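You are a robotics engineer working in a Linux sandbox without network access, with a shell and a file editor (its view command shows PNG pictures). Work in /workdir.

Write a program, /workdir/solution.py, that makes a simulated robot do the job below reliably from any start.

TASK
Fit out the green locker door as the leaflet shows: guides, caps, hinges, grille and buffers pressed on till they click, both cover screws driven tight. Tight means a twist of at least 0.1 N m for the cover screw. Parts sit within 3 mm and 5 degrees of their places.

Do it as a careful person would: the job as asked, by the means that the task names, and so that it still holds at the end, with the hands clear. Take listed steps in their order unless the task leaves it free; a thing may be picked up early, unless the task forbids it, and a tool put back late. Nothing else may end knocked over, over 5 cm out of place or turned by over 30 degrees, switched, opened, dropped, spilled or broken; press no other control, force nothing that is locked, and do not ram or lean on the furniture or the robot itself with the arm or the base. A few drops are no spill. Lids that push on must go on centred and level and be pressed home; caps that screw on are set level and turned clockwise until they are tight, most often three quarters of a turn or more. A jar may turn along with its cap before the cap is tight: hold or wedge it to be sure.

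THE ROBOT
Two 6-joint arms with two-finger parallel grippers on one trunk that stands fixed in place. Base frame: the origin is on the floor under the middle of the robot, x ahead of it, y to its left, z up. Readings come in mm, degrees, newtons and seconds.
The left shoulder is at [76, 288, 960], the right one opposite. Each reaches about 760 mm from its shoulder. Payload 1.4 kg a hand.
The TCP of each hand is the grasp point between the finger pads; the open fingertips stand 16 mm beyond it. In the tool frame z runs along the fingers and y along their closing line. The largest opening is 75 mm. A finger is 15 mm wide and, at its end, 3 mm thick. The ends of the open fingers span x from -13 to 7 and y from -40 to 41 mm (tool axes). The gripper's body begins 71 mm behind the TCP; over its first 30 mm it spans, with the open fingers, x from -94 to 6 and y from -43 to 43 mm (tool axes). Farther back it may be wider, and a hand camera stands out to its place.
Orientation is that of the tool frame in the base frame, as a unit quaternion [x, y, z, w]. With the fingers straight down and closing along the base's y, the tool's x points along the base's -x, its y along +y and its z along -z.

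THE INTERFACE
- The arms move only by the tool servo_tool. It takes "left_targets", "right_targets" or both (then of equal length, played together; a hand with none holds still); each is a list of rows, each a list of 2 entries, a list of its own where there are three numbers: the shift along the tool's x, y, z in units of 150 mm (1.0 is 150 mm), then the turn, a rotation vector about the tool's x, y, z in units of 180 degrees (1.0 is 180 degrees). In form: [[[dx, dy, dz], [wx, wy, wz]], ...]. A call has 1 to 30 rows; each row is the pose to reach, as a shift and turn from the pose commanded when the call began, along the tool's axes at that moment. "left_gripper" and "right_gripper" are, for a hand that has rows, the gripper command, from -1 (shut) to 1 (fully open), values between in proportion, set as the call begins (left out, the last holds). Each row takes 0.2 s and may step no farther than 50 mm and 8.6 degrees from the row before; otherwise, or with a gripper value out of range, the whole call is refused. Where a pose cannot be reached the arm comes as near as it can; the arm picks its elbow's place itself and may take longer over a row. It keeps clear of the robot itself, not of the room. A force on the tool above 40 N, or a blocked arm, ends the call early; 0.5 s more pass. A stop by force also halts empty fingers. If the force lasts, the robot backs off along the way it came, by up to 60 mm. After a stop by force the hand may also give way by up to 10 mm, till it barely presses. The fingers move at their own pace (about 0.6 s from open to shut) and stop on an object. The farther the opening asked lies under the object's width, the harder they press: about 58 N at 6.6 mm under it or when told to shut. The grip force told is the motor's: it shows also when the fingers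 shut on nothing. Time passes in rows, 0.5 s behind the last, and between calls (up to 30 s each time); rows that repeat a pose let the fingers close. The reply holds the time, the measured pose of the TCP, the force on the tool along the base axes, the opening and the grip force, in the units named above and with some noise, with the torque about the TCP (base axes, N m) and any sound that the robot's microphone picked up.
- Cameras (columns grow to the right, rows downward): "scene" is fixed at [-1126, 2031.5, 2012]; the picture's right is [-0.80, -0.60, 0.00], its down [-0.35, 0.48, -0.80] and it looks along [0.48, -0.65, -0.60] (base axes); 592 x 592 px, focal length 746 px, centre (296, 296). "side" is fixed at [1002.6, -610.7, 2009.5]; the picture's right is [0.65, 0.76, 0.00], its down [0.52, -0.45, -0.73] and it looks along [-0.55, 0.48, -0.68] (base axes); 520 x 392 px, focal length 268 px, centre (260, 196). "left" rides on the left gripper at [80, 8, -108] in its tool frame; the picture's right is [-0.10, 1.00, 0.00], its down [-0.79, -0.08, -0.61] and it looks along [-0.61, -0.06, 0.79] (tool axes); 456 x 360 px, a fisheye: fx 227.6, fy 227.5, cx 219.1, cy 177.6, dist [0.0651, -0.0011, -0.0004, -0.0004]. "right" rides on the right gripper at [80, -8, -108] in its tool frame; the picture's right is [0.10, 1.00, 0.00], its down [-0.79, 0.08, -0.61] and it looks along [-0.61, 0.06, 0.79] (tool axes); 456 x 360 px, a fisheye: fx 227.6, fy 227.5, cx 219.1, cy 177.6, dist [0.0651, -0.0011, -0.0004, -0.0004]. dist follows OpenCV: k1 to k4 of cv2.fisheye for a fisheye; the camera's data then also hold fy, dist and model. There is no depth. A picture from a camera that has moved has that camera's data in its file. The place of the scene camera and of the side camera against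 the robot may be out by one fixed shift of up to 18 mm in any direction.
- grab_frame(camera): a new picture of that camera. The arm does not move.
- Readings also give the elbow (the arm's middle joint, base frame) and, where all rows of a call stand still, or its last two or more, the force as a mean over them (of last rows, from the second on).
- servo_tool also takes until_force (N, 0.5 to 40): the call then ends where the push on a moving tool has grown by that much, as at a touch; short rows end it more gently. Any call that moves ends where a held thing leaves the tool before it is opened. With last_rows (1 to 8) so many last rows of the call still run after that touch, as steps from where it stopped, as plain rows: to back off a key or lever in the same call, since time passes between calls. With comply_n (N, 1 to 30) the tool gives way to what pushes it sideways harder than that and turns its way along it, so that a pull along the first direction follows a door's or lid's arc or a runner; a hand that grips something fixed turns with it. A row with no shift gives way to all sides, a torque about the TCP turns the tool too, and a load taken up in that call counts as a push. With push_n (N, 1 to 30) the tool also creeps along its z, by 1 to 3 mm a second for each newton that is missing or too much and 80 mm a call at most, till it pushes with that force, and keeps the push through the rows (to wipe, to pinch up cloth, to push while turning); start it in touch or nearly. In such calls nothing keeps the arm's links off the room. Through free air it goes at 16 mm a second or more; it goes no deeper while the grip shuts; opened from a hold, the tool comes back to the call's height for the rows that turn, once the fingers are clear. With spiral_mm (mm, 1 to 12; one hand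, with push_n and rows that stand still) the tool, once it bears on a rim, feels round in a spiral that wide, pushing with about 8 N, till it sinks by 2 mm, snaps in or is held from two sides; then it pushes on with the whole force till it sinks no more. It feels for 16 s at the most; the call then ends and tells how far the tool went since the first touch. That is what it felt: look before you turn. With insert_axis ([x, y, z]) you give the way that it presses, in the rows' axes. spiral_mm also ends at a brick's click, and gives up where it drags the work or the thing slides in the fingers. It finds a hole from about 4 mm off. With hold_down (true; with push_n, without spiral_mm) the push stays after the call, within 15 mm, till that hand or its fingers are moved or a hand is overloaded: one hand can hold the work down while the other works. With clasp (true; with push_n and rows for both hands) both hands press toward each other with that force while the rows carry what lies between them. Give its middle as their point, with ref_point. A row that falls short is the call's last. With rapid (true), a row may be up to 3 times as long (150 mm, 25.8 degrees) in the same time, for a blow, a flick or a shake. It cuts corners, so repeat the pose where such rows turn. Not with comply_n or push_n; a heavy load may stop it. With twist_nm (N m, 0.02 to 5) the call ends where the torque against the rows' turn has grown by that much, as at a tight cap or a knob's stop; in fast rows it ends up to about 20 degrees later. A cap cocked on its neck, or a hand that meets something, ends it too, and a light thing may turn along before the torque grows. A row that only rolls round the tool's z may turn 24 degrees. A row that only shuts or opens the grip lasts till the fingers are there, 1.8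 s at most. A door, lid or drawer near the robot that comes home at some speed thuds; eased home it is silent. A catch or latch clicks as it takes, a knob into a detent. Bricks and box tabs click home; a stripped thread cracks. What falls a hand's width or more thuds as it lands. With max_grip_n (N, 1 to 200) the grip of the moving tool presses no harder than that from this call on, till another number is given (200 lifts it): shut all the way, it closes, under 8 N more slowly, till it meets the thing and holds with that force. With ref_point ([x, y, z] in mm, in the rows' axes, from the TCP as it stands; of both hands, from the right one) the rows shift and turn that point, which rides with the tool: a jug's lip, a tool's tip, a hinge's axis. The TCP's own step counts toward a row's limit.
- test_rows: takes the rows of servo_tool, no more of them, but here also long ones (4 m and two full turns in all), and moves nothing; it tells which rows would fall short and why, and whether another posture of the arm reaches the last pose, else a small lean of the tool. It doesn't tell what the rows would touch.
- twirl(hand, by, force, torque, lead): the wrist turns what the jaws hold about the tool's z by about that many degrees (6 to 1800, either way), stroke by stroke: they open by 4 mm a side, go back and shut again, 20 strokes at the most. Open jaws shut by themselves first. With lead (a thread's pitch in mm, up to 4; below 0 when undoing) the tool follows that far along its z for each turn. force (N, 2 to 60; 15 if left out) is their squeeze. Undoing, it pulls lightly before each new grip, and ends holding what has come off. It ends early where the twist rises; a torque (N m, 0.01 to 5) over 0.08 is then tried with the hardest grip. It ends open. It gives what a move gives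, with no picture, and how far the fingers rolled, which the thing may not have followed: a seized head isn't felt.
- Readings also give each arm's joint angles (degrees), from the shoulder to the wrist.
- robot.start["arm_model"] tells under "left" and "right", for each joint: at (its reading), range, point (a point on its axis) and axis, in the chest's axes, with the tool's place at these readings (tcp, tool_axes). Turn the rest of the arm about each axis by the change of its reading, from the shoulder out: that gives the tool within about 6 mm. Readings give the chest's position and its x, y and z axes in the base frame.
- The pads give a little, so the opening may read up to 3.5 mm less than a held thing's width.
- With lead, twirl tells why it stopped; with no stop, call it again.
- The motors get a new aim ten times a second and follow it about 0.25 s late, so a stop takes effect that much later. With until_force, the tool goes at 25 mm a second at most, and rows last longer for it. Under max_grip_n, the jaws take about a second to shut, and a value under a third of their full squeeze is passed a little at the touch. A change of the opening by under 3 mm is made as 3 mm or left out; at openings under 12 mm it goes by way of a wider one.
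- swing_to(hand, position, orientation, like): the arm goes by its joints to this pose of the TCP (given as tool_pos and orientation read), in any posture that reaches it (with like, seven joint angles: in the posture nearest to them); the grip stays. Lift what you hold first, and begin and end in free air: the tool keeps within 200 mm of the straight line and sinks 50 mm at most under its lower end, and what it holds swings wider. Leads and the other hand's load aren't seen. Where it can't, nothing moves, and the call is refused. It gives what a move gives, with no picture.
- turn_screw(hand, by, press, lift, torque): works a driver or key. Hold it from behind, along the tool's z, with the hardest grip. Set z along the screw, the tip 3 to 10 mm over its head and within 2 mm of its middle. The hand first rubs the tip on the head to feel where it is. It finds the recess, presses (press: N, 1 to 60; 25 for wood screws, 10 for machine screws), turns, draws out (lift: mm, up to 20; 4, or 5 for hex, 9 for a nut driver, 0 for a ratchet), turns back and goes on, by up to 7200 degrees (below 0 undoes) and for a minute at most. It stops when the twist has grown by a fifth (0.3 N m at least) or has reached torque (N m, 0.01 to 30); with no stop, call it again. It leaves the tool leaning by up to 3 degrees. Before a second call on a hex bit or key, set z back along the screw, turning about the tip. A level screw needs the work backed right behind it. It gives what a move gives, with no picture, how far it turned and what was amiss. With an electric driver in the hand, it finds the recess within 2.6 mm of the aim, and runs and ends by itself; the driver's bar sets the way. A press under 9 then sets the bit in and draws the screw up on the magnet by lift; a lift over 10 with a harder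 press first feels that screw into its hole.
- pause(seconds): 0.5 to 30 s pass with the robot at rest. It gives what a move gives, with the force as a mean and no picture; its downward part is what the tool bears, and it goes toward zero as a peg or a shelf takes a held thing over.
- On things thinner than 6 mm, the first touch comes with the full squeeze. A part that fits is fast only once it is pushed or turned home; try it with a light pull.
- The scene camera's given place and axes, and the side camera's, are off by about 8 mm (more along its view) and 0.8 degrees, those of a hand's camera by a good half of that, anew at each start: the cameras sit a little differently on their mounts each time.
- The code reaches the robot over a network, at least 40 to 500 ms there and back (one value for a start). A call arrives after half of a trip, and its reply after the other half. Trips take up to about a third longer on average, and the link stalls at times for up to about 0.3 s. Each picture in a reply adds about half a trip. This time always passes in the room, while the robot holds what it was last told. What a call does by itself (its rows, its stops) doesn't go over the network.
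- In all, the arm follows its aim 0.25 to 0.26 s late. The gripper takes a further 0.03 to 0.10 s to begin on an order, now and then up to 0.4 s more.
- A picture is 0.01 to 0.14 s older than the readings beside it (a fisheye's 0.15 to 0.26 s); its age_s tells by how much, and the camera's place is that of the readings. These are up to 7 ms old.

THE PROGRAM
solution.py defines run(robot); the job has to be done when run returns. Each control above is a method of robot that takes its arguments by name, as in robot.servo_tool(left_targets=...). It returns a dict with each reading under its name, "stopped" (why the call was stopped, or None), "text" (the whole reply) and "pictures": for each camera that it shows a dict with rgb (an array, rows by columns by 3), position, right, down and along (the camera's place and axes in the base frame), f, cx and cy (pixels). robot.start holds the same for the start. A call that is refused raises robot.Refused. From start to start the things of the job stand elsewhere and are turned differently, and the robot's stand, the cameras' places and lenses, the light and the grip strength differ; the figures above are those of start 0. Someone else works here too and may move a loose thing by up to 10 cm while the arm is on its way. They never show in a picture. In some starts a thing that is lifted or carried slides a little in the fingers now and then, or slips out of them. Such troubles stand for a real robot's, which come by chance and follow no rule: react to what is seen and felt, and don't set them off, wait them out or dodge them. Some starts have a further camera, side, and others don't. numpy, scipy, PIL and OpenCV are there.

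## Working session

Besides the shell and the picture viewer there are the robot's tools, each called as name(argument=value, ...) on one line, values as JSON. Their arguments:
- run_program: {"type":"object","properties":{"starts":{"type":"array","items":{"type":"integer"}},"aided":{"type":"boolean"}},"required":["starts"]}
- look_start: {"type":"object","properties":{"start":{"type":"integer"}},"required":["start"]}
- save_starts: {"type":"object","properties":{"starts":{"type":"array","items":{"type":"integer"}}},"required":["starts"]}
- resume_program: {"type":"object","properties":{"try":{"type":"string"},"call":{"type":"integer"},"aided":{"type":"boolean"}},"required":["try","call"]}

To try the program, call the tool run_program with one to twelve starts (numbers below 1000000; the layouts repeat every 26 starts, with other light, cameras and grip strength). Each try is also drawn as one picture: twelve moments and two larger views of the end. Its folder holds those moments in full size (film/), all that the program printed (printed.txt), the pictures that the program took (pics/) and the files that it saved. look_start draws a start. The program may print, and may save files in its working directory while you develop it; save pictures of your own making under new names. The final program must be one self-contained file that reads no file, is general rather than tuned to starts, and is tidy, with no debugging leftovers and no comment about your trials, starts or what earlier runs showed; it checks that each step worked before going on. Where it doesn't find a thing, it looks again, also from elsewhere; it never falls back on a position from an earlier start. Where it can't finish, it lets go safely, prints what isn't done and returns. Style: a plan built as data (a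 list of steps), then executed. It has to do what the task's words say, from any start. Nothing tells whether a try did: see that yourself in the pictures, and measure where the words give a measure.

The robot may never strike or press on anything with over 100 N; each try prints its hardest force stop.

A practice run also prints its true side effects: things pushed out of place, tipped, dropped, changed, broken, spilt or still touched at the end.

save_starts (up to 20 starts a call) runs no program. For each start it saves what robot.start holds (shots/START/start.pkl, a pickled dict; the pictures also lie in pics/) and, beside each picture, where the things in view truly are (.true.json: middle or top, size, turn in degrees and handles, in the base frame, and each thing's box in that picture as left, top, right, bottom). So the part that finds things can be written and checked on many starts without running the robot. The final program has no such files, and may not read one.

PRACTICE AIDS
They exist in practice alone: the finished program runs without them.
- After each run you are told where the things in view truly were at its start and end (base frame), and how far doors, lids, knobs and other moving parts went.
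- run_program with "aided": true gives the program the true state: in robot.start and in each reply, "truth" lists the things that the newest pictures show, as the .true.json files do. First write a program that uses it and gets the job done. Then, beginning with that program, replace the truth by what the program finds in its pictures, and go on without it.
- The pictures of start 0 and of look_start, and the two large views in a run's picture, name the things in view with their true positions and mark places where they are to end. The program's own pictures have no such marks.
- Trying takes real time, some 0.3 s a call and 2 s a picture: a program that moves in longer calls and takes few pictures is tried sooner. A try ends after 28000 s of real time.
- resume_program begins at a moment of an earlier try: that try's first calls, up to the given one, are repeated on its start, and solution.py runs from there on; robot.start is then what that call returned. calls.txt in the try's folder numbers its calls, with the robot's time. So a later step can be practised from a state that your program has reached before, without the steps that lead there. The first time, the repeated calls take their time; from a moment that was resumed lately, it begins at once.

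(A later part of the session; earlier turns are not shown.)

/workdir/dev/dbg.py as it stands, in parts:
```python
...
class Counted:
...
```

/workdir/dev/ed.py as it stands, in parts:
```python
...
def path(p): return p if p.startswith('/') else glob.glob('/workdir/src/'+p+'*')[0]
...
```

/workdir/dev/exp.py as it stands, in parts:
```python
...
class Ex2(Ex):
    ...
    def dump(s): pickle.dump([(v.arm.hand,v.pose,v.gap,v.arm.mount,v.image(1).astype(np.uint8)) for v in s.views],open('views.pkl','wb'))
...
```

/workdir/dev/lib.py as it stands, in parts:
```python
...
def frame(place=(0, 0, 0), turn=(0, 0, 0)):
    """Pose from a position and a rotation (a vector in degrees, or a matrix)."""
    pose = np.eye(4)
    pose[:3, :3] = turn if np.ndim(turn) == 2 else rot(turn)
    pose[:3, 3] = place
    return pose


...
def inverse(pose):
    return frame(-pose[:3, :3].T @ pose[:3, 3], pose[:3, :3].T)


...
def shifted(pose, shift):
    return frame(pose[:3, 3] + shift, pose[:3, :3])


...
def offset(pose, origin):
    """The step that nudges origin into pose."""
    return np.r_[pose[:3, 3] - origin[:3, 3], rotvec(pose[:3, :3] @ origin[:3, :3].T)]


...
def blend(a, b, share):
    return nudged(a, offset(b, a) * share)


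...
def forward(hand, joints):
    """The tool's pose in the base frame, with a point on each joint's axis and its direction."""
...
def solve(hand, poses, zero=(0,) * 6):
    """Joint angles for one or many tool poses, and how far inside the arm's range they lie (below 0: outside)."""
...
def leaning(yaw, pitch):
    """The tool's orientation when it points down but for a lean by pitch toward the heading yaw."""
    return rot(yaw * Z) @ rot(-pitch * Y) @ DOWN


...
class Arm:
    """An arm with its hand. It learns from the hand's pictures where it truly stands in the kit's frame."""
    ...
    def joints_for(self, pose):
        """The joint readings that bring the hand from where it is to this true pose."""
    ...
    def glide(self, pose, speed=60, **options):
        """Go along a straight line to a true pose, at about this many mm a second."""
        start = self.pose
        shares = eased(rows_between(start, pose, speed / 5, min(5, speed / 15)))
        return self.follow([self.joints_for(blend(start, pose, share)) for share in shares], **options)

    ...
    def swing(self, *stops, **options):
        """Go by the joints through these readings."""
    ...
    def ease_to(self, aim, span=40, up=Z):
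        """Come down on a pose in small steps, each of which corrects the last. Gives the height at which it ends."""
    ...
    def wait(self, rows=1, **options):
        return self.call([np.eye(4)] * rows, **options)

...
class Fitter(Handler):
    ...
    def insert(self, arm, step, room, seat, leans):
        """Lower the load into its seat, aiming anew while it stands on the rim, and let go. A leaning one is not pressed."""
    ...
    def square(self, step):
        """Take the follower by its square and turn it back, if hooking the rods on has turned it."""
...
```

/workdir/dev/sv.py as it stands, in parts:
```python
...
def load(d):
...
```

```bash
cd /workdir/dev; cat > a_creep.py <<'E'
import pickle,numpy as np,sys
np.set_printoptions(precision=2,suppress=True,linewidth=200,floatmode='fixed',sign=' ')
L=pickle.load(open('/workdir/runs/%s/L.pkl'%sys.argv[1],'rb'))
for tag,n,j0,want,got,pose,F in L:
    if tag[1]==int(sys.argv[2]) and (tag[0]!='go' or n>3 and abs(want).max()<10): print(tag[0][0],n,want[:5],'|',(got-want)[:5],np.round(pose[:3,3],1),'%.0f'%F[0])
E
python a_creep.py 043_start149 0; echo; python a_creep.py 043_start149 1
```

```text
g 9 [-0.03  0.16  6.84 -6.83  0.21] | [-0.10  0.33 -0.69  0.28  0.27] [640.40 -71.00 875.70] 2
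e 1 [-0.32 -0.27  0.60 -0.30 -0.02] | [ 0.10  0.34  0.39  0.01  0.02] [637.90 -72.10 869.20] 13
e 1 [-0.12 -0.30  0.10 -0.30 -0.02] | [-0.02  0.13 -0.69 -0.09  0.04] [641.70 -72.50 874.20] -6
e 1 [-0.02 -0.14  0.77 -0.29 -0.02] | [-0.02  0.02  0.49  0.18  0.03] [638.10 -73.90 868.10] 14
e 1 [ 0.02  0.05 -0.12 -0.31 -0.03] | [-0.06 -0.11 -0.24 -0.08  0.03] [640.80 -73.70 871.30] -6
e 1 [ 0.11  0.17  0.44 -0.30 -0.03] | [ 0.01 -0.13  0.75 -0.24  0.02] [638.50 -74.30 865.20] 14
e 1 [ 0.11  0.02 -0.09 -0.30 -0.03] | [ 0.01 -0.08 -0.59 -0.05  0.03] [641.90 -73.40 870.10] 4
e 1 [ 0.11 -0.00  0.42  0.01 -0.03] | [-0.07 -0.02 -0.01 -0.19  0.04] [641.30 -73.60 868.40] -7
e 1 [ 0.09 -0.05  0.26  0.01 -0.03] | [-0.01 -0.09  0.94  0.15  0.01] [636.70 -74.40 862.20] 14
e 1 [ 0.02  0.15 -0.66 -0.04 -0.04] | [ 0.12 -0.30 -0.17 -0.37  0.05] [640.30 -72.00 869.20] -8
w 3 [ 0.00  0.00  0.00  0.00  0.00] | [-0.03  0.06 -0.19 -0.02 -0.02] [641.00 -71.80 870.50] -8
g 9 [ 0.51 -0.56  7.68 -7.88 -0.22] | [-0.18  0.98 -2.29  2.36  0.02] [639.40 -71.90 880.00] -10
e 1 [-0.31 -0.01  0.33 -0.31  0.01] | [ 0.06  0.10  0.46  0.35 -0.00] [636.60 -72.60 874.10] 8
e 1 [-0.18  0.04 -0.30 -0.36  0.00] | [ 0.10 -0.08  0.59 -0.27 -0.11] [637.70 -72.70 873.20] 13
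e 1 [-0.08 -0.11 -0.07 -0.31  0.02] | [ 0.07  0.01 -0.22  0.02 -0.12] [639.70 -72.60 875.50] 11
e 1 [-0.06 -0.00  0.37 -0.30  0.03] | [-0.09 -0.50  1.19 -0.85 -0.03] [639.50 -74.30 873.40] -2
e 1 [ 0.15  0.17  0.13 -0.30  0.03] | [-0.01 -0.01 -0.25  0.39 -0.04] [639.60 -74.30 873.10] 12
e 1 [ 0.15  0.16  0.17 -0.38  0.03] | [-0.11 -0.11  0.17 -0.19  0.08] [640.10 -74.20 871.70] 11
e 1 [ 0.15  0.09  0.23 -0.29  0.03] | [ 0.00 -0.05  0.28 -0.17 -0.13] [639.70 -74.20 868.90] 13
e 1 [ 0.05  0.04  0.17 -0.29  0.04] | [-0.01 -0.05 -0.03  0.03 -0.02] [639.90 -73.80 868.60] 8
e 1 [ 0.02  0.10  0.21 -0.29  0.03] | [ 0.07 -0.01  0.02 -0.13 -0.07] [639.90 -72.80 867.20] 10
w 3 [ 0.00  0.00  0.00  0.00  0.00] | [ 0.00 -0.00  0.00 -0.10  0.00] [640.20 -72.70 867.30] 10
g 10 [ 0.40 -1.42  9.72 -9.24  0.11] | [-0.10  0.55 -0.32  1.37  0.10] [638.00 -73.40 875.10] 4
e 1 [-0.09  0.37 -0.20 -0.30 -0.02] | [ 0.07 -0.35  0.36 -0.16  0.03] [639.20 -73.10 875.10] -0
e 1 [-0.09  0.31  0.08 -0.29 -0.02] | [-0.03 -0.17  0.35 -0.20  0.11] [639.10 -72.90 872.80] 8
e 1 [-0.13  0.15  0.10 -0.29 -0.03] | [ 0.06 -0.13 -0.43  0.09  0.03] [640.70 -72.50 874.70] -14
e 1 [-0.13  0.20  0.44 -0.28 -0.03] | [ 0.01 -0.09  0.15 -0.13  0.02] [640.10 -72.90 871.00] -14
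e 1 [-0.03  0.11  0.27 -0.28 -0.03] | [ 0.00  0.03  0.27  0.10  0.04] [638.50 -73.60 866.40] 4
e 1 [-0.01  0.07 -0.09 -0.28 -0.03] | [ 0.00  0.28 -0.96 -0.10  0.00] [642.80 -72.60 869.70] -13
e 1 [-0.01 -0.30  0.69  0.05 -0.01] | [-0.04  0.02  1.26 -0.34  0.02] [637.20 -74.50 860.10] -1
e 1 [ 0.08 -0.19 -0.49  0.00 -0.02] | [-0.07  0.16 -0.30 -0.01  0.01] [640.00 -73.80 865.10] 13
e 1 [ 0.08 -0.16  0.12  0.02 -0.01] | [ 0.00 -0.15  0.32  0.02  0.00] [639.10 -74.00 865.80] 13
w 3 [ 0.00  0.00  0.00  0.00  0.00] | [-0.00 -0.01 -0.00  0.00  0.00] [639.10 -74.00 865.90] 14
g 9 [ 0.13 -1.14  8.38 -8.32 -0.20] | [ 0.08 -0.35  0.25  0.15 -0.20] [642.70 -72.30 882.90] -14
e 1 [-0.09 -0.44  1.04 -0.28  0.05] | [ 0.01  0.21  0.85  0.48 -0.06] [635.90 -74.00 872.90] 2
e 2 [-0.08 -0.15 -0.42 -0.39  0.03] | [ 0.01  0.09 -0.67  0.33 -0.00] [639.70 -73.10 880.10] 9
e 1 [-0.08  0.12  0.34 -0.33  0.02] | [ 0.01  0.02 -0.08  0.06 -0.03] [639.70 -73.00 878.90] 12
e 1 [-0.08  0.05  0.28 -0.30  0.02] | [ 0.03 -0.20  0.25 -0.15 -0.02] [639.40 -73.10 876.80] 11
e 1 [-0.06  0.16  0.21 -0.30  0.02] | [-0.00 -0.12  0.03 -0.08 -0.02] [639.90 -73.30 876.10] 8
e 1 [-0.01  0.12  0.28 -0.29  0.02] | [ 0.02 -0.02  0.49 -0.34 -0.03] [639.10 -73.50 872.00] 12
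e 1 [-0.02 -0.15  0.17 -0.29  0.03] | [ 0.00  0.08 -0.08  0.15 -0.04] [639.30 -73.50 871.70] -1
e 1 [-0.00  0.10  0.16 -0.29  0.02] | [-0.01 -0.06 -0.30  0.26 -0.02] [639.70 -73.60 872.30] -0
e 1 [ 0.02  0.18  0.24 -0.29  0.02] | [-0.03 -0.13 -0.16  0.07 -0.02] [640.40 -73.60 872.30] 4
e 1 [ 0.05  0.20  0.28 -0.29  0.02] | [-0.00 -0.10  0.82 -0.42 -0.01] [638.50 -74.10 865.70] 12
e 1 [ 0.05  0.03 -0.02 -0.28  0.02] | [ 0.05 -0.05 -0.60 -0.13 -0.02] [642.00 -73.20 870.10] -11
e 1 [ 0.05 -0.05  0.44  0.05  0.03] | [-0.07  0.16  0.08  0.07 -0.03] [640.00 -73.70 866.20] 7
w 3 [ 0.00  0.00  0.00  0.00  0.00] | [ 0.00 -0.02  0.07 -0.02  0.00] [639.70 -73.80 865.80] 6

g 9 [ 0.22 -2.30  9.90 -9.99 -0.12] | [-0.04  0.37 -1.02  0.69  0.02] [528.10  -2.40 830.90] 12
e 1 [-0.04 -0.44  1.12 -0.30  0.01] | [ 0.05  0.06  0.09  0.00 -0.01] [525.40  -3.80 828.40] 13
e 1 [-0.07 -0.17  0.50 -0.31  0.01] | [ 0.05 -0.08 -0.10 -0.05 -0.01] [525.80  -3.60 829.00] 12
e 1 [-0.07 -0.01  0.49 -0.32  0.01] | [ 0.00 -0.14 -0.57 -0.09 -0.10] [528.00  -2.50 830.90] -5
e 2 [-0.03  0.15  0.88 -0.31  0.01] | [-0.06 -0.16  0.80 -0.21 -0.01] [523.80  -4.90 823.10] -8
e 1 [-0.03 -0.02  0.09 -0.31  0.01] | [ 0.04  0.08 -0.62  0.24 -0.01] [525.90  -3.70 825.50] -10
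e 1 [-0.03  0.15  0.45 -0.31  0.01] | [ 0.03  0.00  0.79  0.19 -0.00] [521.60  -6.20 818.60] 9
e 1 [-0.03  0.12 -0.45 -0.32  0.01] | [-0.07 -0.12 -0.33 -0.25 -0.01] [526.30  -3.50 822.60] 1
e 1 [-0.02  0.06  0.55 -0.30  0.01] | [ 0.07  0.05 -0.15 -0.11 -0.03] [526.30  -3.60 820.20] -8
e 1 [-0.02 -0.10  0.51 -0.29  0.02] | [-0.03  0.23  0.10  0.38 -0.01] [523.60  -5.20 816.00] 8
e 1 [-0.02  0.03  0.00 -0.38  0.02] | [ 0.06 -0.14 -0.55 -0.07 -0.04] [526.90  -3.30 818.80] -11
e 1 [-0.01  0.04  0.35  0.05  0.02] | [-0.02 -0.07  1.50 -0.26  0.00] [520.70  -6.90 810.10] 12
e 2 [-0.02 -0.09 -0.79  0.01  0.02] | [-0.04  0.39 -1.06  0.03 -0.04] [527.20  -3.10 817.30] 11
e 1 [-0.01 -0.29  0.52  0.07  0.02] | [ 0.03 -0.63  0.79 -0.45 -0.02] [525.40  -4.20 818.70] -9
w 3 [ 0.00  0.00  0.00  0.00  0.00] | [-0.02  0.33 -1.21  0.37 -0.01] [528.20  -2.60 822.20] 2
g 9 [-0.08 -0.04  6.62 -7.12 -0.32] | [-0.03  0.42 -0.32  2.15  0.32] [522.10  -7.10 822.40] 7
e 1 [ 0.20  0.49 -0.64 -0.37 -0.01] | [-0.07  0.61 -0.37  0.55 -0.01] [522.90  -6.70 816.90] 10
e 1 [ 0.20 -0.08 -0.18 -0.42 -0.01] | [ 0.00 -0.30  0.42 -0.64  0.01] [526.40  -4.60 819.10] -1
e 1 [ 0.06 -0.12  0.52 -0.32 -0.00] | [-0.01 -0.18  0.25 -0.13  0.02] [525.60  -4.50 818.30] -4
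e 1 [ 0.03  0.10  0.33 -0.32 -0.01] | [ 0.04  0.08 -0.08  0.01 -0.00] [525.30  -4.00 816.60] 12
w 3 [ 0.00  0.00  0.00  0.00  0.00] | [ 0.00 -0.01  0.01 -0.09  0.00] [525.60  -3.80 816.60] 11
g 4 [-0.08 -0.46 -9.29  9.50 -0.56] | [-0.02 -0.14 -0.43 -0.40  0.46] [526.00  -3.50 864.10] -10
e 1 [-0.08  0.30 -0.10 -0.32 -0.02] | [ 0.01 -0.24  0.06  0.09  0.03] [524.50  -4.20 822.30] 4
e 1 [-0.08  0.29  0.12 -0.32 -0.02] | [-0.03 -0.20 -0.08 -0.02  0.02] [525.60  -3.50 822.10] -2
e 1 [-0.08  0.22  0.29 -0.31 -0.02] | [-0.01 -0.16  1.20 -0.77  0.02] [523.80  -4.60 814.70] -2
e 1 [-0.08 -0.24  0.14 -0.29 -0.02] | [ 0.04  0.32 -1.56  0.21 -0.00] [529.00  -1.60 820.90] -12
e 1 [-0.04 -0.19  0.83  0.07 -0.01] | [ 0.02  0.23  0.88  0.28  0.01] [521.60  -6.10 812.00] 12
e 1 [-0.02 -0.05 -0.66 -0.02 -0.01] | [ 0.10 -0.15  0.05 -0.38 -0.37] [525.60  -5.00 815.70] 10
w 3 [ 0.00  0.00  0.00  0.00  0.00] | [-0.08 -0.04  0.15  0.03  0.07] [525.40  -5.10 815.60] 10
g 9 [ 0.63 -1.14  8.28 -8.68 -1.11] | [ 0.01  1.24 -1.48  1.68  0.82] [524.80  -0.50 825.10] 12
e 1 [-0.56 -0.30  0.69 -0.31 -0.00] | [ 0.06 -0.39  0.69 -0.42  0.00] [524.70  -2.70 824.10] 12
e 1 [-0.11  0.02  0.37 -0.32 -0.00] | [ 0.00 -0.24  0.46 -0.25  0.00] [524.80  -3.90 822.30] 12
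e 1 [-0.03  0.13  0.25 -0.32 -0.00] | [-0.05 -0.30  0.58 -0.28  0.01] [524.70  -4.90 820.10] 12
e 1 [ 0.08  0.11  0.16 -0.32 -0.01] | [-0.05  0.15 -1.54 -0.11  0.02] [530.80  -1.40 825.60] -11
e 2 [ 0.08 -0.20  1.41 -0.28 -0.00] | [ 0.00  0.20  0.89  0.28 -0.00] [522.50  -6.30 814.20] 13
e 1 [ 0.09  0.04 -0.32 -0.32 -0.01] | [ 0.03 -0.06 -1.01  0.00  0.01] [528.40  -2.90 820.80] -2
e 1 [ 0.09  0.06  0.58  0.01 -0.01] | [-0.01 -0.09  0.18 -0.10 -0.10] [526.10  -4.50 817.20] -12
e 1 [ 0.06  0.00  0.11 -0.00  0.01] | [-0.05  0.26  0.25  0.29 -0.01] [523.60  -6.00 813.40] 10
e 1 [ 0.05 -0.16 -0.38 -0.03  0.01] | [-0.01  0.03 -0.30 -0.13 -0.03] [526.10  -4.30 816.80] 7
w 3 [ 0.00  0.00  0.00  0.00  0.00] | [ 0.05 -0.00  0.22  0.03  0.02] [525.20  -4.20 816.00] 8
```

```bash
cd /workdir/dev; cat > t_creep.py <<'E'
import sys; sys.path.insert(0,'/workdir/dev')
import lib,dbg,pickle,numpy as np
from lib import *
POST=[[14,62,-43.5,-46.4,13,-100.4],[30,66,-50,-30,-5,-60],[9.4,52,-35,-29,-1,-98],[20,25,10,-45,0,0]]
def run(robot):
    R=dbg.Counted(robot);arm=Arm(R,'right');L=[];rng=np.random.default_rng(1)
    left=Arm(R,'left');left.swing(solve('left',frame((200,450,980),leaning(0,-5)))[0])
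    call=arm.call
    def logged(rows,opening=None,**o):
        if tag[0][0]=='ease':
            n=max(len(rows),tag[0][3]);rows=[blend(np.eye(4),rows[-1],(k+1)/n) for k in range(n)]
        j0=arm.joints.copy();T=forward('right',j0)[0]@rows[-1];want=solve('right',T)[0]-solve('right',forward('right',j0)[0])[0]
        r=call(rows,opening,**o);L.append((tag[0],len(rows),j0,want,arm.joints-j0,offset(arm.pose,AIM[0]),arm.force));return r
    arm.call=logged;tag=[''];AIM=[None]
    for p,j in enumerate(POST):
        aim=AIM[0]=forward('right',np.array(j,float))[0]
        for rep in range(3):
          start=shifted(aim,9*Z+rng.normal(size=3)*(2,2,.5))
          for n in (1,2,3,4):
            tag[0]=('go',p,rep,n);arm.swing(arm.joints_for(shifted(aim,40*Z)));arm.glide(start,40,still=3)
            tag[0]=('ease',p,rep,n);arm.ease_to(aim)
            tag[0]=('wait',p,rep,n);arm.wait(3)
    pickle.dump(L,open('L.pkl','wb'))
E
cp t_creep.py ../solution.py
cat > a_creep.py <<'E'
import pickle,numpy as np,sys,glob,collections
np.set_printoptions(precision=2,suppress=True,linewidth=200,floatmode='fixed',sign=' ')
S=collections.defaultdict(lambda:collections.defaultdict(list))
for f in glob.glob('/workdir/runs/%s*/L.pkl'%sys.argv[1]):
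    L=pickle.load(open(f,'rb'));G=collections.defaultdict(list)
    for e in L: G[e[0]].append(e)
    for (t,p,rep,n),E in G.items():
        s=S[p,n]
        if t=='ease':
            s['steps'].append(len(E));s['lat']+=[np.linalg.norm(e[5][:2]) for e in E[3:]];s['want']+=[e[3] for e in E];s['got']+=[e[4] for e in E]
        if t=='wait': s['end'].append(E[0][5])
for k in sorted(S):
    s=S[k];w,g=np.array(s['want']),np.array(s['got']);e=np.array(s['end'])
    print(k,'steps %.1f lat rms %.2f max %.1f | end lat %.2f z %.2f'%(np.mean(s['steps']),np.sqrt(np.mean(np.square(s['lat']))),max(s['lat']),np.sqrt((e[:,:2]**2).sum(1).mean()),np.sqrt((e[:,2]**2).mean())),'gain',((w*g).sum(0)/(w*w).sum(0))[:4],'res',(g-w).std(0)[:4])
E
```

```text
(no output)
```

run_program(starts=[149,127])

```text
start 149: the program ran to its end; ended at 790 s after 459 calls; force stops 0; side effects: none; picture: runs/044_start149/film.png
truly, at the start (base frame, mm): lock case middle [450.0, 149.0, 757.0], turned 177.0 degrees; latch follower middle [369.0, 230.0, 754.0], turned 154.0 degrees; profile barrel middle [597.0, 184.0, 765.0], turned -74.0 degrees; dead bolt middle [652.0, 215.0, 764.0], turned 102.0 degrees; flat latch rod middle [590.0, 275.0, 766.0], turned 0.0 degrees; flat latch rod middle [590.0, 325.0, 766.0], turned 0.0 degrees; green lock cover middle [439.0, -473.0, 768.0], turned 94.0 degrees; door stiffener middle [423.0, -70.0, 760.0], turned -90.0 degrees; rod guide middle [367.0, 78.0, 748.0], turned 136.0 degrees; push cap middle [605.0, -281.0, 761.0], turned 80.0 degrees; door buffer middle [697.0, -263.0, 759.0], turned -117.0 degrees; clip-on hinge middle [392.0, -303.0, 765.0], turned 7.0 degrees; cover screw middle [445.0, -258.0, 756.0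], turned 58.0 degrees; rod guide middle [442.0, 301.0, 760.0], turned 130.0 degrees; push cap middle [643.0, -308.0, 761.0], turned -146.0 degrees; door buffer middle [719.0, -220.0, 759.0], turned -173.0 degrees
truly, at the end (base frame, mm): lock case middle [450.0, 149.0, 757.0], turned 177.0 degrees; latch follower middle [369.0, 230.0, 754.0], turned 154.0 degrees; profile barrel middle [597.0, 184.0, 765.0], turned -74.0 degrees; dead bolt middle [652.0, 215.0, 764.0], turned 102.0 degrees; flat latch rod middle [590.0, 275.0, 766.0], turned 0.0 degrees; flat latch rod middle [590.0, 325.0, 766.0], turned 0.0 degrees; green lock cover middle [439.0, -473.0, 768.0], turned 94.0 degrees; door stiffener middle [423.0, -70.0, 760.0], turned -90.0 degrees; rod guide middle [367.0, 78.0, 748.0], turned 136.0 degrees; push cap middle [605.0, -281.0, 761.0], turned 80.0 degrees; clip-on hinge middle [392.0, -303.0, 765.0], turned 7.0 degrees; cover screw middle [445.0, -258.0, 756.0], turned 58.0 degrees; rod guide middle [442.0, 301.0, 760.0], turned 130.0 degrees; push cap middle [643.0, -308.0, 761.0], turned -146.0 degrees; clip-on hinge middle [532.0, -386.0, 765.0], turned 33.0 degrees; cover screw middle [379.0, -273.0, 744.0], turned -177.0 degrees

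start 127: the program ran to its end; ended at 659 s after 503 calls; force stops 0; side effects: none; picture: runs/044_start127/film.png
truly, at the start (base frame, mm): lock case middle [410.0, 195.0, 757.0], turned -40.0 degrees; latch follower middle [525.0, 208.0, 766.0], turned -10.0 degrees; profile barrel middle [568.0, 202.0, 765.0], turned -22.0 degrees; dead bolt middle [606.0, 143.0, 764.0], turned 51.0 degrees; flat latch rod middle [590.0, 275.0, 766.0], turned 0.0 degrees; flat latch rod middle [590.0, 325.0, 766.0], turned 0.0 degrees; green lock cover middle [490.0, -405.0, 768.0], turned 0.0 degrees; door stiffener middle [423.0, -70.0, 760.0], turned -90.0 degrees; rod guide middle [462.0, 292.0, 760.0], turned -54.0 degrees; push cap middle [720.0, -110.0, 761.0], turned 50.0 degrees; door buffer middle [751.0, -377.0, 747.0], turned 49.0 degrees; clip-on hinge middle [503.0, -315.0, 765.0], turned -90.0 degrees; cover screw middle [449.0, -356.0, 756.0], turned -129.0 degrees; rod guide middle [547.0, 128.0, 760.0], turned -156.0 degrees; push cap middle [743.0, -245.0, 748.0], turned -110.0 degrees; door buffer middle [621.0, -313.0, 759.0], turned 99.0 degrees
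truly, at the end (base frame, mm): lock case middle [410.0, 195.0, 757.0], turned -40.0 degrees; latch follower middle [525.0, 208.0, 766.0], turned -10.0 degrees; profile barrel middle [568.0, 202.0, 765.0], turned -22.0 degrees; dead bolt middle [606.0, 143.0, 764.0], turned 51.0 degrees; flat latch rod middle [590.0, 275.0, 766.0], turned 0.0 degrees; flat latch rod middle [590.0, 325.0, 766.0], turned 0.0 degrees; green lock cover middle [490.0, -405.0, 768.0], turned 0.0 degrees; door stiffener middle [423.0, -70.0, 760.0], turned -90.0 degrees; rod guide middle [462.0, 292.0, 760.0], turned -54.0 degrees; door buffer middle [751.0, -377.0, 747.0], turned 49.0 degrees; clip-on hinge middle [503.0, -315.0, 765.0], turned -90.0 degrees; cover screw middle [449.0, -356.0, 756.0], turned -129.0 degrees; rod guide middle [547.0, 128.0, 760.0], turned -156.0 degrees; door buffer middle [621.0, -313.0, 759.0], turned 99.0 degrees; clip-on hinge middle [567.0, -346.0, 765.0], turned 0.0 degrees; cover screw middle [358.0, -366.0, 744.0], turned 111.0 degrees
```

```bash
cd /workdir/dev; python a_creep.py 044
```

```text
(0, 1) steps 5.3 lat rms 2.02 max 4.2 | end lat 2.02 z 3.20 gain [ 0.80  0.46  1.47  1.21] res [ 0.06  0.23  0.59  0.21]
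(0, 2) steps 5.8 lat rms 2.05 max 4.9 | end lat 1.55 z 2.15 gain [ 0.95  0.74  1.66  1.10] res [ 0.07  0.18  0.61  0.21]
(0, 3) steps 5.2 lat rms 1.47 max 3.0 | end lat 1.28 z 2.37 gain [ 0.79  0.76  1.94  1.04] res [ 0.07  0.23  0.76  0.25]
(0, 4) steps 4.8 lat rms 1.19 max 1.8 | end lat 0.69 z 1.18 gain [ 0.82  0.64  1.60  1.36] res [ 0.07  0.20  0.60  0.26]
(1, 1) steps 7.8 lat rms 2.69 max 5.5 | end lat 2.16 z 2.63 gain [ 1.17  0.52  1.50  0.97] res [ 0.05  0.23  0.76  0.33]
(1, 2) steps 9.2 lat rms 2.26 max 4.9 | end lat 2.58 z 2.27 gain [ 0.90  0.70  1.46  1.15] res [ 0.05  0.24  0.69  0.33]
(1, 3) steps 9.7 lat rms 2.25 max 5.1 | end lat 0.81 z 1.25 gain [ 0.88  1.00  1.90  1.08] res [ 0.05  0.30  1.02  0.44]
(1, 4) steps 7.5 lat rms 3.08 max 4.8 | end lat 2.99 z 3.26 gain [ 0.83  0.83  1.91  0.94] res [ 0.05  0.27  1.08  0.39]
(2, 1) steps 8.0 lat rms 1.53 max 4.8 | end lat 1.42 z 2.06 gain [ 0.91  0.48  1.41  1.04] res [ 0.06  0.19  0.43  0.21]
(2, 2) steps 5.8 lat rms 1.40 max 4.3 | end lat 0.75 z 1.38 gain [ 0.88  0.52  1.23  1.07] res [ 0.07  0.23  0.51  0.28]
(2, 3) steps 6.7 lat rms 1.16 max 2.5 | end lat 1.03 z 0.64 gain [ 0.87  0.59  1.36  0.99] res [ 0.07  0.18  0.37  0.27]
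(2, 4) steps 7.8 lat rms 1.92 max 4.1 | end lat 1.60 z 2.10 gain [ 0.83  0.43  1.82  1.06] res [ 0.06  0.19  0.64  0.23]
(3, 1) steps 6.8 lat rms 0.70 max 1.5 | end lat 0.54 z 0.46 gain [ 0.83  0.35  1.01  0.96] res [ 0.07  0.16  0.23  0.18]
(3, 2) steps 7.2 lat rms 0.71 max 1.1 | end lat 0.53 z 0.52 gain [ 0.92  0.45  1.22  1.22] res [ 0.08  0.17  0.17  0.13]
(3, 3) steps 7.5 lat rms 0.76 max 1.5 | end lat 0.62 z 0.78 gain [ 0.81  0.41  1.17  1.14] res [ 0.09  0.19  0.22  0.20]
(3, 4) steps 6.8 lat rms 0.59 max 1.1 | end lat 0.45 z 0.75 gain [ 0.85  0.41  1.19  1.13] res [ 0.08  0.17  0.21  0.22]
```

```bash
cd /workdir/dev; cat > a_creep2.py <<'E'
import pickle,numpy as np,sys,glob,collections
np.set_printoptions(precision=2,suppress=True,linewidth=200,floatmode='fixed',sign=' ')
for p in range(4):
    X=[];Y=[];W=[];C=[]
    for f in glob.glob('/workdir/runs/04[34]*/L.pkl'):
        L=pickle.load(open(f,'rb'))
        if '043' in f and p>1: continue
        for a,b in zip(L,L[1:]):
            if b[0][1]==p and b[0][0]=='ease' and a[0][0]=='ease':
                X.append(np.r_[b[3][1:4],(a[4]-a[3])[1:4],1]);Y.append(b[4][1:4])
            if b[0][1]==p and b[0][0]=='wait': W.append(b[4][1:4]);C.append((a[4]-a[3])[1:4])
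    X,Y,W=map(np.array,(X,Y,W));B=np.linalg.lstsq(X,Y,rcond=None)[0]
    print(p,len(X),'want sd',X[:,:3].std(0));print(B.T,'res',(Y-X@B).std(0),'wait sd',W.std(0),np.corrcoef(W[:,1],np.array(C)[:,1])[0,1])
E
python a_creep2.py
```

```text
0 168 want sd [ 0.19  0.37  0.16]
[[ 1.23 -0.00  0.03  0.59 -0.00 -0.31 -0.01]
 [ 1.14  2.08  1.22  0.72  0.15  0.56  0.14]
 [ 0.06  0.29  1.03  0.01  0.10 -0.04 -0.11]] res [ 0.16  0.46  0.22] wait sd [ 0.03  0.08  0.08] 0.12261544925911073
1 244 want sd [ 0.16  0.45  0.15]
[[ 1.32  0.19  0.20  0.61  0.19 -0.33 -0.01]
 [-1.06  1.71  1.02 -1.83 -0.33  1.55  0.06]
 [ 0.43  0.75  1.48  0.75  0.54  0.07 -0.10]] res [ 0.22  0.61  0.33] wait sd [ 0.08  0.33  0.10] -0.37065844825235267
2 146 want sd [ 0.20  0.28  0.14]
[[ 0.94 -0.07 -0.06  0.46  0.02 -0.31  0.02]
 [ 0.52  1.96  1.02 -0.46 -0.17  0.45  0.04]
 [-0.56 -0.31  0.14  0.03 -0.13 -0.28 -0.15]] res [ 0.12  0.35  0.21] wait sd [ 0.02  0.13  0.04] -0.0827499493828744
3 146 want sd [ 0.19  0.11  0.09]
[[ 1.03 -0.01  0.45  0.56  0.08 -0.33  0.07]
 [ 0.19  1.73  0.54 -0.38  0.28  0.69  0.01]
 [-0.38 -0.70  0.18  0.20 -0.36 -0.59 -0.09]] res [ 0.10  0.18  0.16] wait sd [ 0.02  0.04  0.05] -0.20859597701005592
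```

```bash
cd /workdir/dev; cat > a_creep3.py <<'E'
import pickle,numpy as np,sys,glob,collections
np.set_printoptions(precision=1,suppress=True,linewidth=200,floatmode='fixed',sign=' ')
for f in glob.glob('/workdir/runs/044*/L.pkl'):
    L=pickle.load(open(f,'rb'));G=collections.defaultdict(list);rng=np.random.default_rng(1)
    for a,b in zip(L,L[1:]):
        if a[0][0]=='go' and b[0][0]!='go': G[a[0][1:3]].append(a[5][:3])
    for k,v in G.items():
        s=9*np.array([0,0,1])+rng.normal(size=3)*(2,2,.5)
        print(k,*(np.array(v)-s))
E
python a_creep3.py
```

```text
(0, 0) [-0.4  2.2 -1.6] [-1.7 -0.9 -3.2] [-1.1 -1.0 -7.4] [-2.1  0.5 -6.4]
(0, 1) [-1.8 -0.4 -8.1] [-1.4  1.1 -5.9] [-2.0 -0.1 -2.5] [-1.9  0.8 -2.1]
(0, 2) [-0.0 -1.1 -0.0] [ -2.5  -0.6 -11.5] [-2.5 -1.3 -8.8] [-1.7 -0.7 -5.5]
(1, 0) [ 1.2  0.9  3.1] [ 0.8  0.7  2.3] [ 3.2  0.5  6.4] [ 0.1  0.1  0.3]
(1, 1) [-0.6 -0.2 -0.7] [ 1.0  0.5  1.1] [ 3.2  1.8  6.2] [ 0.1  1.0  0.6]
(1, 2) [ 0.5  0.6  2.3] [ 2.7  2.5 -0.6] [ 6.2  3.5  9.1] [-0.3 -0.4  0.8]
(2, 0) [-0.3 -1.7 -1.0] [-0.9  0.1 -0.5] [-0.6 -0.2 -1.1] [ 0.6  0.7  0.5]
(2, 1) [-1.0  0.4 -0.9] [-1.8  0.1 -4.9] [ 0.8 -1.5 -0.9] [ 2.8  0.9  2.6]
(2, 2) [-1.0 -0.5 -1.3] [ 0.1  0.6 -0.4] [-0.2 -1.7 -1.9] [ 1.0  0.0 -1.0]
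(3, 0) [ 0.1  1.2  0.1] [ 1.7  0.7  0.6] [ 1.0  0.1  1.7] [ 1.1  0.3  0.8]
(3, 1) [ 0.1 -0.2  0.3] [ 0.8  0.4  0.8] [ 0.5 -0.5  0.6] [ 0.8  0.0  2.4]
(3, 2) [ 0.8 -0.0  1.5] [ 0.9  0.7 -0.0] [ 2.2  0.5  1.3] [ 0.6  0.2  1.1]
(0, 0) [-0.1  0.8 -0.3] [-0.7  0.2 -6.0] [-1.6  0.2 -8.5] [ -2.0  -0.5 -10.8]
(0, 1) [-1.1 -1.3 -8.5] [-0.4 -0.5 -4.1] [-0.7 -0.5 -0.3] [-1.5 -1.1 -5.8]
(0, 2) [-1.7  0.3 -8.0] [-3.3 -1.8 -6.8] [-2.7 -2.1 -8.6] [-1.5  0.0 -8.7]
(1, 0) [ 0.1  0.9  1.3] [ 0.8  1.1  1.7] [ 1.6  0.1  2.8] [-1.4 -0.5 -3.4]
(1, 1) [-1.6 -1.5 -6.6] [ 2.0  0.7  3.5] [ 1.1 -0.3  0.4] [ 0.5  0.9  0.7]
(1, 2) [-2.8  0.1 -3.6] [-1.0 -0.1 -5.3] [ 1.7  1.6  3.2] [-1.0  0.1 -3.2]
(2, 0) [ 3.1 -0.1  4.0] [-2.5 -0.0 -1.8] [ 0.3  0.1 -0.5] [-0.0  0.6  0.2]
(2, 1) [ 0.9  0.6  2.3] [-1.9  0.4 -0.4] [-0.1 -0.8 -1.1] [-0.6 -0.3 -1.2]
(2, 2) [-0.3 -0.1 -0.6] [-0.6  0.2 -1.4] [-1.4  0.8 -1.1] [-0.1  0.4 -1.2]
(3, 0) [-0.0  0.3  0.0] [ 0.1  1.0  0.7] [ 1.0  0.2  1.0] [ 0.3 -0.4  0.0]
(3, 1) [-0.2 -0.0 -1.3] [ 1.6  0.8  0.7] [ 0.5  0.1 -0.3] [ 1.4  0.2  0.4]
(3, 2) [ 0.7 -0.2 -0.1] [ 0.7  0.6  0.4] [ 1.3  0.5  0.4] [ 0.4  0.0  0.9]
```

```bash
cd /workdir/dev; cat > t_creep.py <<'E'
import sys; sys.path.insert(0,'/workdir/dev')
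import lib,dbg,pickle,numpy as np
from lib import *
POST=[[14,62,-43.5,-46.4,13,-100.4],[30,66,-50,-30,-5,-60],[20,25,10,-45,0,0]]
BAND=np.array([.1,.3,.1,.5,.45,.5])
V={'none':[0],'a1':[1,-1,1,-1,.7,-.7,0],'a2':[2,-2,1.6,-1.6,1.2,-1.2,.8,-.8,0],'b1':[1,1,-1,-1,.7,.7,-.7,-.7,0],'b1.5':[1.5,1.5,-1.3,-1.3,1,1,-.7,-.7,0],'a3':[3,-3,2.4,-2.4,1.8,-1.8,1.2,-1.2,.6,0]}
def run(robot):
    R=dbg.Counted(robot);arm=Arm(R,'right');L=[];rng=np.random.default_rng(1)
    left=Arm(R,'left');left.swing(solve('left',frame((200,450,980),leaning(0,-5)))[0])
    for p,j in enumerate(POST):
        arm.swing(np.array(j,float),still=3);j0=arm.joints.copy();T0=forward('right',j0)[0];C=np.eye(4)
        for rep in range(6):
          for name,w in V.items():
            away=inverse(T0)@shifted(T0,rng.normal(size=3)*(3,3,3)+8*Z)
            arm.call([blend(np.eye(4),away,.5),away]);back=inverse(away)
            arm.call([blend(np.eye(4),back,.5),back]+[back@inverse(T0)@forward('right',j0+s*BAND)[0] for s in w]);e=offset(arm.pose,T0)
            L.append((p,name,e,arm.joints-j0))
    pickle.dump(L,open('L.pkl','wb'))
E
cp t_creep.py ../solution.py
cat > a_creep4.py <<'E'
import pickle,numpy as np,sys,glob,collections
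np.set_printoptions(precision=2,suppress=True,linewidth=200,floatmode='fixed',sign=' ')
for f in glob.glob('/workdir/runs/%s*/L.pkl'%sys.argv[1]):
    G=collections.defaultdict(list)
    for p,n,e,j in pickle.load(open(f,'rb')): G[p,n].append(np.r_[e[:3],j])
    for k,v in G.items(): v=np.array(v);print('%d %-5s'%k,'mean',v.mean(0)[:3],'sd',v.std(0,ddof=1))
E
```

```text
(no output)
```

run_program(starts=[149])

```text
start 149: the program ran to its end; ended at 483 s after 220 calls; force stops 0; side effects: none; picture: runs/045_start149/film.png
truly, at the start (base frame, mm): lock case middle [450.0, 149.0, 757.0], turned 177.0 degrees; latch follower middle [369.0, 230.0, 754.0], turned 154.0 degrees; profile barrel middle [597.0, 184.0, 765.0], turned -74.0 degrees; dead bolt middle [652.0, 215.0, 764.0], turned 102.0 degrees; flat latch rod middle [590.0, 275.0, 766.0], turned 0.0 degrees; flat latch rod middle [590.0, 325.0, 766.0], turned 0.0 degrees; green lock cover middle [439.0, -473.0, 768.0], turned 94.0 degrees; door stiffener middle [423.0, -70.0, 760.0], turned -90.0 degrees; rod guide middle [367.0, 78.0, 748.0], turned 136.0 degrees; push cap middle [605.0, -281.0, 761.0], turned 80.0 degrees; door buffer middle [697.0, -263.0, 759.0], turned -117.0 degrees; clip-on hinge middle [392.0, -303.0, 765.0], turned 7.0 degrees; cover screw middle [445.0, -258.0, 756.0], turned 58.0 degrees; rod guide middle [442.0, 301.0, 760.0], turned 130.0 degrees; push cap middle [643.0, -308.0, 761.0], turned -146.0 degrees; door buffer middle [719.0, -220.0, 759.0], turned -173.0 degrees
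truly, at the end (base frame, mm): lock case middle [450.0, 149.0, 757.0], turned 177.0 degrees; latch follower middle [369.0, 230.0, 754.0], turned 154.0 degrees; profile barrel middle [597.0, 184.0, 765.0], turned -74.0 degrees; dead bolt middle [652.0, 215.0, 764.0], turned 102.0 degrees; flat latch rod middle [590.0, 275.0, 766.0], turned 0.0 degrees; flat latch rod middle [590.0, 325.0, 766.0], turned 0.0 degrees; green lock cover middle [439.0, -473.0, 768.0], turned 94.0 degrees; door stiffener middle [423.0, -70.0, 760.0], turned -90.0 degrees; rod guide middle [367.0, 78.0, 748.0], turned 136.0 degrees; push cap middle [605.0, -281.0, 761.0], turned 80.0 degrees; clip-on hinge middle [392.0, -303.0, 765.0], turned 7.0 degrees; cover screw middle [445.0, -258.0, 756.0], turned 58.0 degrees; rod guide middle [442.0, 301.0, 760.0], turned 130.0 degrees; push cap middle [643.0, -308.0, 761.0], turned -146.0 degrees; clip-on hinge middle [532.0, -386.0, 765.0], turned 33.0 degrees; cover screw middle [379.0, -273.0, 744.0], turned -177.0 degrees
```

```bash
cd /workdir/dev; python a_creep4.py 045
```

```text
0 none  mean [-0.94 -0.15 -2.18] sd [ 1.50  1.47  4.20  0.06  0.36  0.42  0.18  0.24  0.12]
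0 a1    mean [-0.30  0.88 -1.11] sd [ 1.57  1.42  2.39  0.02  0.14  0.51  0.20  0.13  0.09]
0 a2    mean [ 0.36  0.46 -0.71] sd [ 1.31  1.16  2.74  0.05  0.21  0.32  0.22  0.10  0.05]
0 b1    mean [ 0.07  0.02 -0.66] sd [ 0.91  1.26  1.60  0.06  0.15  0.38  0.18  0.06  0.00]
0 b1.5  mean [-0.12  0.32 -1.87] sd [ 1.91  1.15  2.92  0.07  0.11  0.34  0.14  0.08  0.07]
0 a3    mean [ 1.40  0.77  0.66] sd [ 2.04  1.19  2.83  0.03  0.09  0.42  0.20  0.08  0.09]
1 none  mean [-2.47 -2.48 -0.48] sd [ 0.95  1.28  2.98  0.06  0.42  0.42  0.36  0.12  0.04]
1 a1    mean [-1.77 -2.19 -1.45] sd [ 2.40  2.09  2.77  0.06  0.24  0.95  0.26  0.12  0.07]
1 a2    mean [-1.67 -1.94 -0.56] sd [ 1.37  1.04  1.74  0.03  0.26  0.42  0.27  0.04  0.05]
1 b1    mean [-0.26 -1.35  0.85] sd [ 0.92  1.27  1.20  0.04  0.15  0.33  0.13  0.01  0.04]
1 b1.5  mean [-0.43 -1.79  0.37] sd [ 2.04  1.61  2.69  0.04  0.17  0.61  0.30  0.05  0.09]
1 a3    mean [-0.61 -0.93  0.65] sd [ 1.13  1.11  1.08  0.02  0.12  0.27  0.12  0.04  0.04]
2 none  mean [-0.11  0.42  2.40] sd [ 0.55  0.50  1.24  0.04  0.15  0.28  0.31  0.14  0.12]
2 a1    mean [ 0.27  0.18  1.48] sd [ 0.71  0.54  1.05  0.06  0.07  0.15  0.07  0.11  0.10]
2 a2    mean [ 0.57  0.32  1.38] sd [ 0.14  0.39  0.33  0.07  0.07  0.07  0.09  0.10  0.08]
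2 b1    mean [ 1.32  0.92  1.77] sd [ 0.38  0.97  0.66  0.05  0.07  0.12  0.10  0.07  0.08]
2 b1.5  mean [ 0.71  1.02  1.62] sd [ 0.72  1.16  0.47  0.05  0.09  0.20  0.13  0.08  0.06]
2 a3    mean [ 0.43  0.94  1.36] sd [ 0.51  0.69  0.45  0.03  0.07  0.07  0.09  0.06  0.04]
```

```bash
cd /workdir; for r in runs/03[2-9]* runs/04[0-2]*; do [ -f $r/trace.txt ] || continue; echo "== $r $(awk '/^# 15/,/^# 16/' $r/trace.txt | grep "deliver [0-9]" | head -1)"; awk '/^# 15/,/^# 16/' $r/trace.txt | grep "  press\|wiped\|snap" | cut -c1-110 | sed 's/  */ /g; s/.*heard/heard/' | head -8; done 2>/dev/null | head -90
```

```text
== runs/032_start78  deliver 3 [76.  -0.   6.5]
 press [-0.8 -0.1 -0.8 -0.1 0.8 0.1]
heard: snap
== runs/032_start79  deliver 4 [76.  -0.   7.7]
 press [-4. -8. -4.9 0.3 0.7 -0.8]
 press [-5.6 0.5 -2.6 0. 10.8 0.1]
 press [-0.9 0.2 -0.5 -0.1 0.8 0.1]
 press [-0.8 -0.1 -0.5 -0.1 0.8 -0.2]
 press [-1.1 0.2 -0.9 0. 0.8 0.4]
heard: snap
== runs/032_start97  deliver 5 [76.   0.   8.9]
 press [-2.2 -0.3 -2.4 0.3 9.6 1. ]
 press [-4.2 0.4 -2.6 0.3 10.2 0.4]
 press [-3.6 -0. -4. -0.3 10.5 -0.2]
 press [-1.5 0.4 -3.2 0.2 9.7 0.2]
 press [-2.5 -0.8 -1.1 -1.3 -3.4 0.4]
 press [-2.6 -0.2 -0.9 -1.9 -4.5 -0.1]
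== runs/032_start99  deliver 2 [76.  -0.   5.3]
 press [-0.7 0. -0.5 0. 0.7 -0. ]
heard: snap
== runs/034_start97 
== runs/035_start9 
== runs/036_start97  deliver 6 [76.  0. 10.]
 press [-1.4 -0.3 -0.7 -0. 0.5 0.1]
 wiped [-5.3 -0.5 2. -0.1 1. 0.5] [-5.3 0.1 -2.6 1.9 -5. 0.6] [-24.3 -7.5 0. 0. 0. 0.8]
 press [-0.9 0. -0.5 0.2 0.6 0.3]
 wiped [-5. -0.8 2.2 -0.1 0.9 0.6] [-4.3 -0.4 -2.1 1.7 -4.7 0.4] [-21.5 -6.5 0. 0. 0. 0.8]
 press [-0.9 -0. -0.6 0. 0.5 0.1]
 wiped [-4.1 -0.8 3.3 -0.2 0.8 0.3] [-4.2 -1.3 -2.2 1.7 -5. 0.1] [-21.9 -9.6 0. 0. 0. 0.4]
 press [-1. -0.2 -0.7 0.1 0.6 0.3]
 wiped [-7.6 -2. 2. -0.6 2. 0.6] [-8.8 -1.8 -2.7 2.6 -3.8 0.7] [-21.8 -11.2 0. 0. 0. 0.9]
== runs/037_start97  deliver 6 [76.  0. 10.]
 press [-1.1 -1.3 -0.5 -0.4 1.5 -0. ]
heard: snap
== runs/038_start97 
== runs/039_start97  deliver 6 [76.  0. 10.]
 press [-1.3 -0.8 -1.2 0.1 0.3 -0.1]
heard: snap
== runs/040_start97 
== runs/041_start101  deliver 5 [76.  -0.   8.9]
 press [-0.9 0.5 -0.8 0. 0.6 -0.2]
heard: snap
== runs/041_start123  deliver 6 [76.  0. 10.]
 press [-1.2 -0.8 -1. 0.2 0.9 0. ]
heard: snap
== runs/041_start125  deliver 2 [76.  -0.   5.3]
 press [-0.9 -0.3 -0.5 0.2 0.9 -0.2]
heard: snap
== runs/041_start81  deliver 3 [76.   0.   6.5]
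 press [-0.5 -0.3 -0.8 -0. 0.7 0.2]
heard: snap
== runs/042_start127  deliver 5 [76.  -0.   8.9]
 press [-0.6 -0.2 -1.1 0.2 0.8 0.3]
heard: snap
== runs/042_start149  deliver 5 [76.   0.   8.9]
 press [ 7.4 -0.2 -2.9 -0.6 -10.2 -2.2]
 wiped [ 5.2 -2.6 3.2 -0.7 1.6 -2.4] [ 7.7 -3.2 -2.7 0.2 -0.3 -2.9] [ 5.2 -2.6 0. 0. 0. -2.4]
 press [ 8.2 0. -3.3 -0.7 -10.3 -2. ]
 wiped [ 3.1 -4. 4. -1.1 2.2 -2.1] [ 5.1 -2.9 -2.7 0. -0.6 -2. ] [ 3.1 -4. 0. 0. 0. -2.1]
 press [ 8.3 0.2 -3.3 -0.6 -10.4 -1.6]
 wiped [ 3.9 -1.9 3.2 -0.5 1.4 -1.8] [ 5.9 -2.5 -2.4 -0. -0.5 -2.2] [ 3.9 -1.9 0. 0. 0. -1.8]
 press [-0.1 0.2 0.2 -0.1 0.1 0.5]
 press [ 0.4 0.2 -0. 0. -0.1 0.3]
== runs/042_start151  deliver 2 [76.  -0.   5.3]
 press [-1.7 -0.3 -0.7 0.1 0.9 0.2]
heard: snap
== runs/042_start88  deliver 2 [76.   0.   5.3]
 press [-0.6 -0.2 -0.5 -0.1 0.5 0.2]
heard: snap
```

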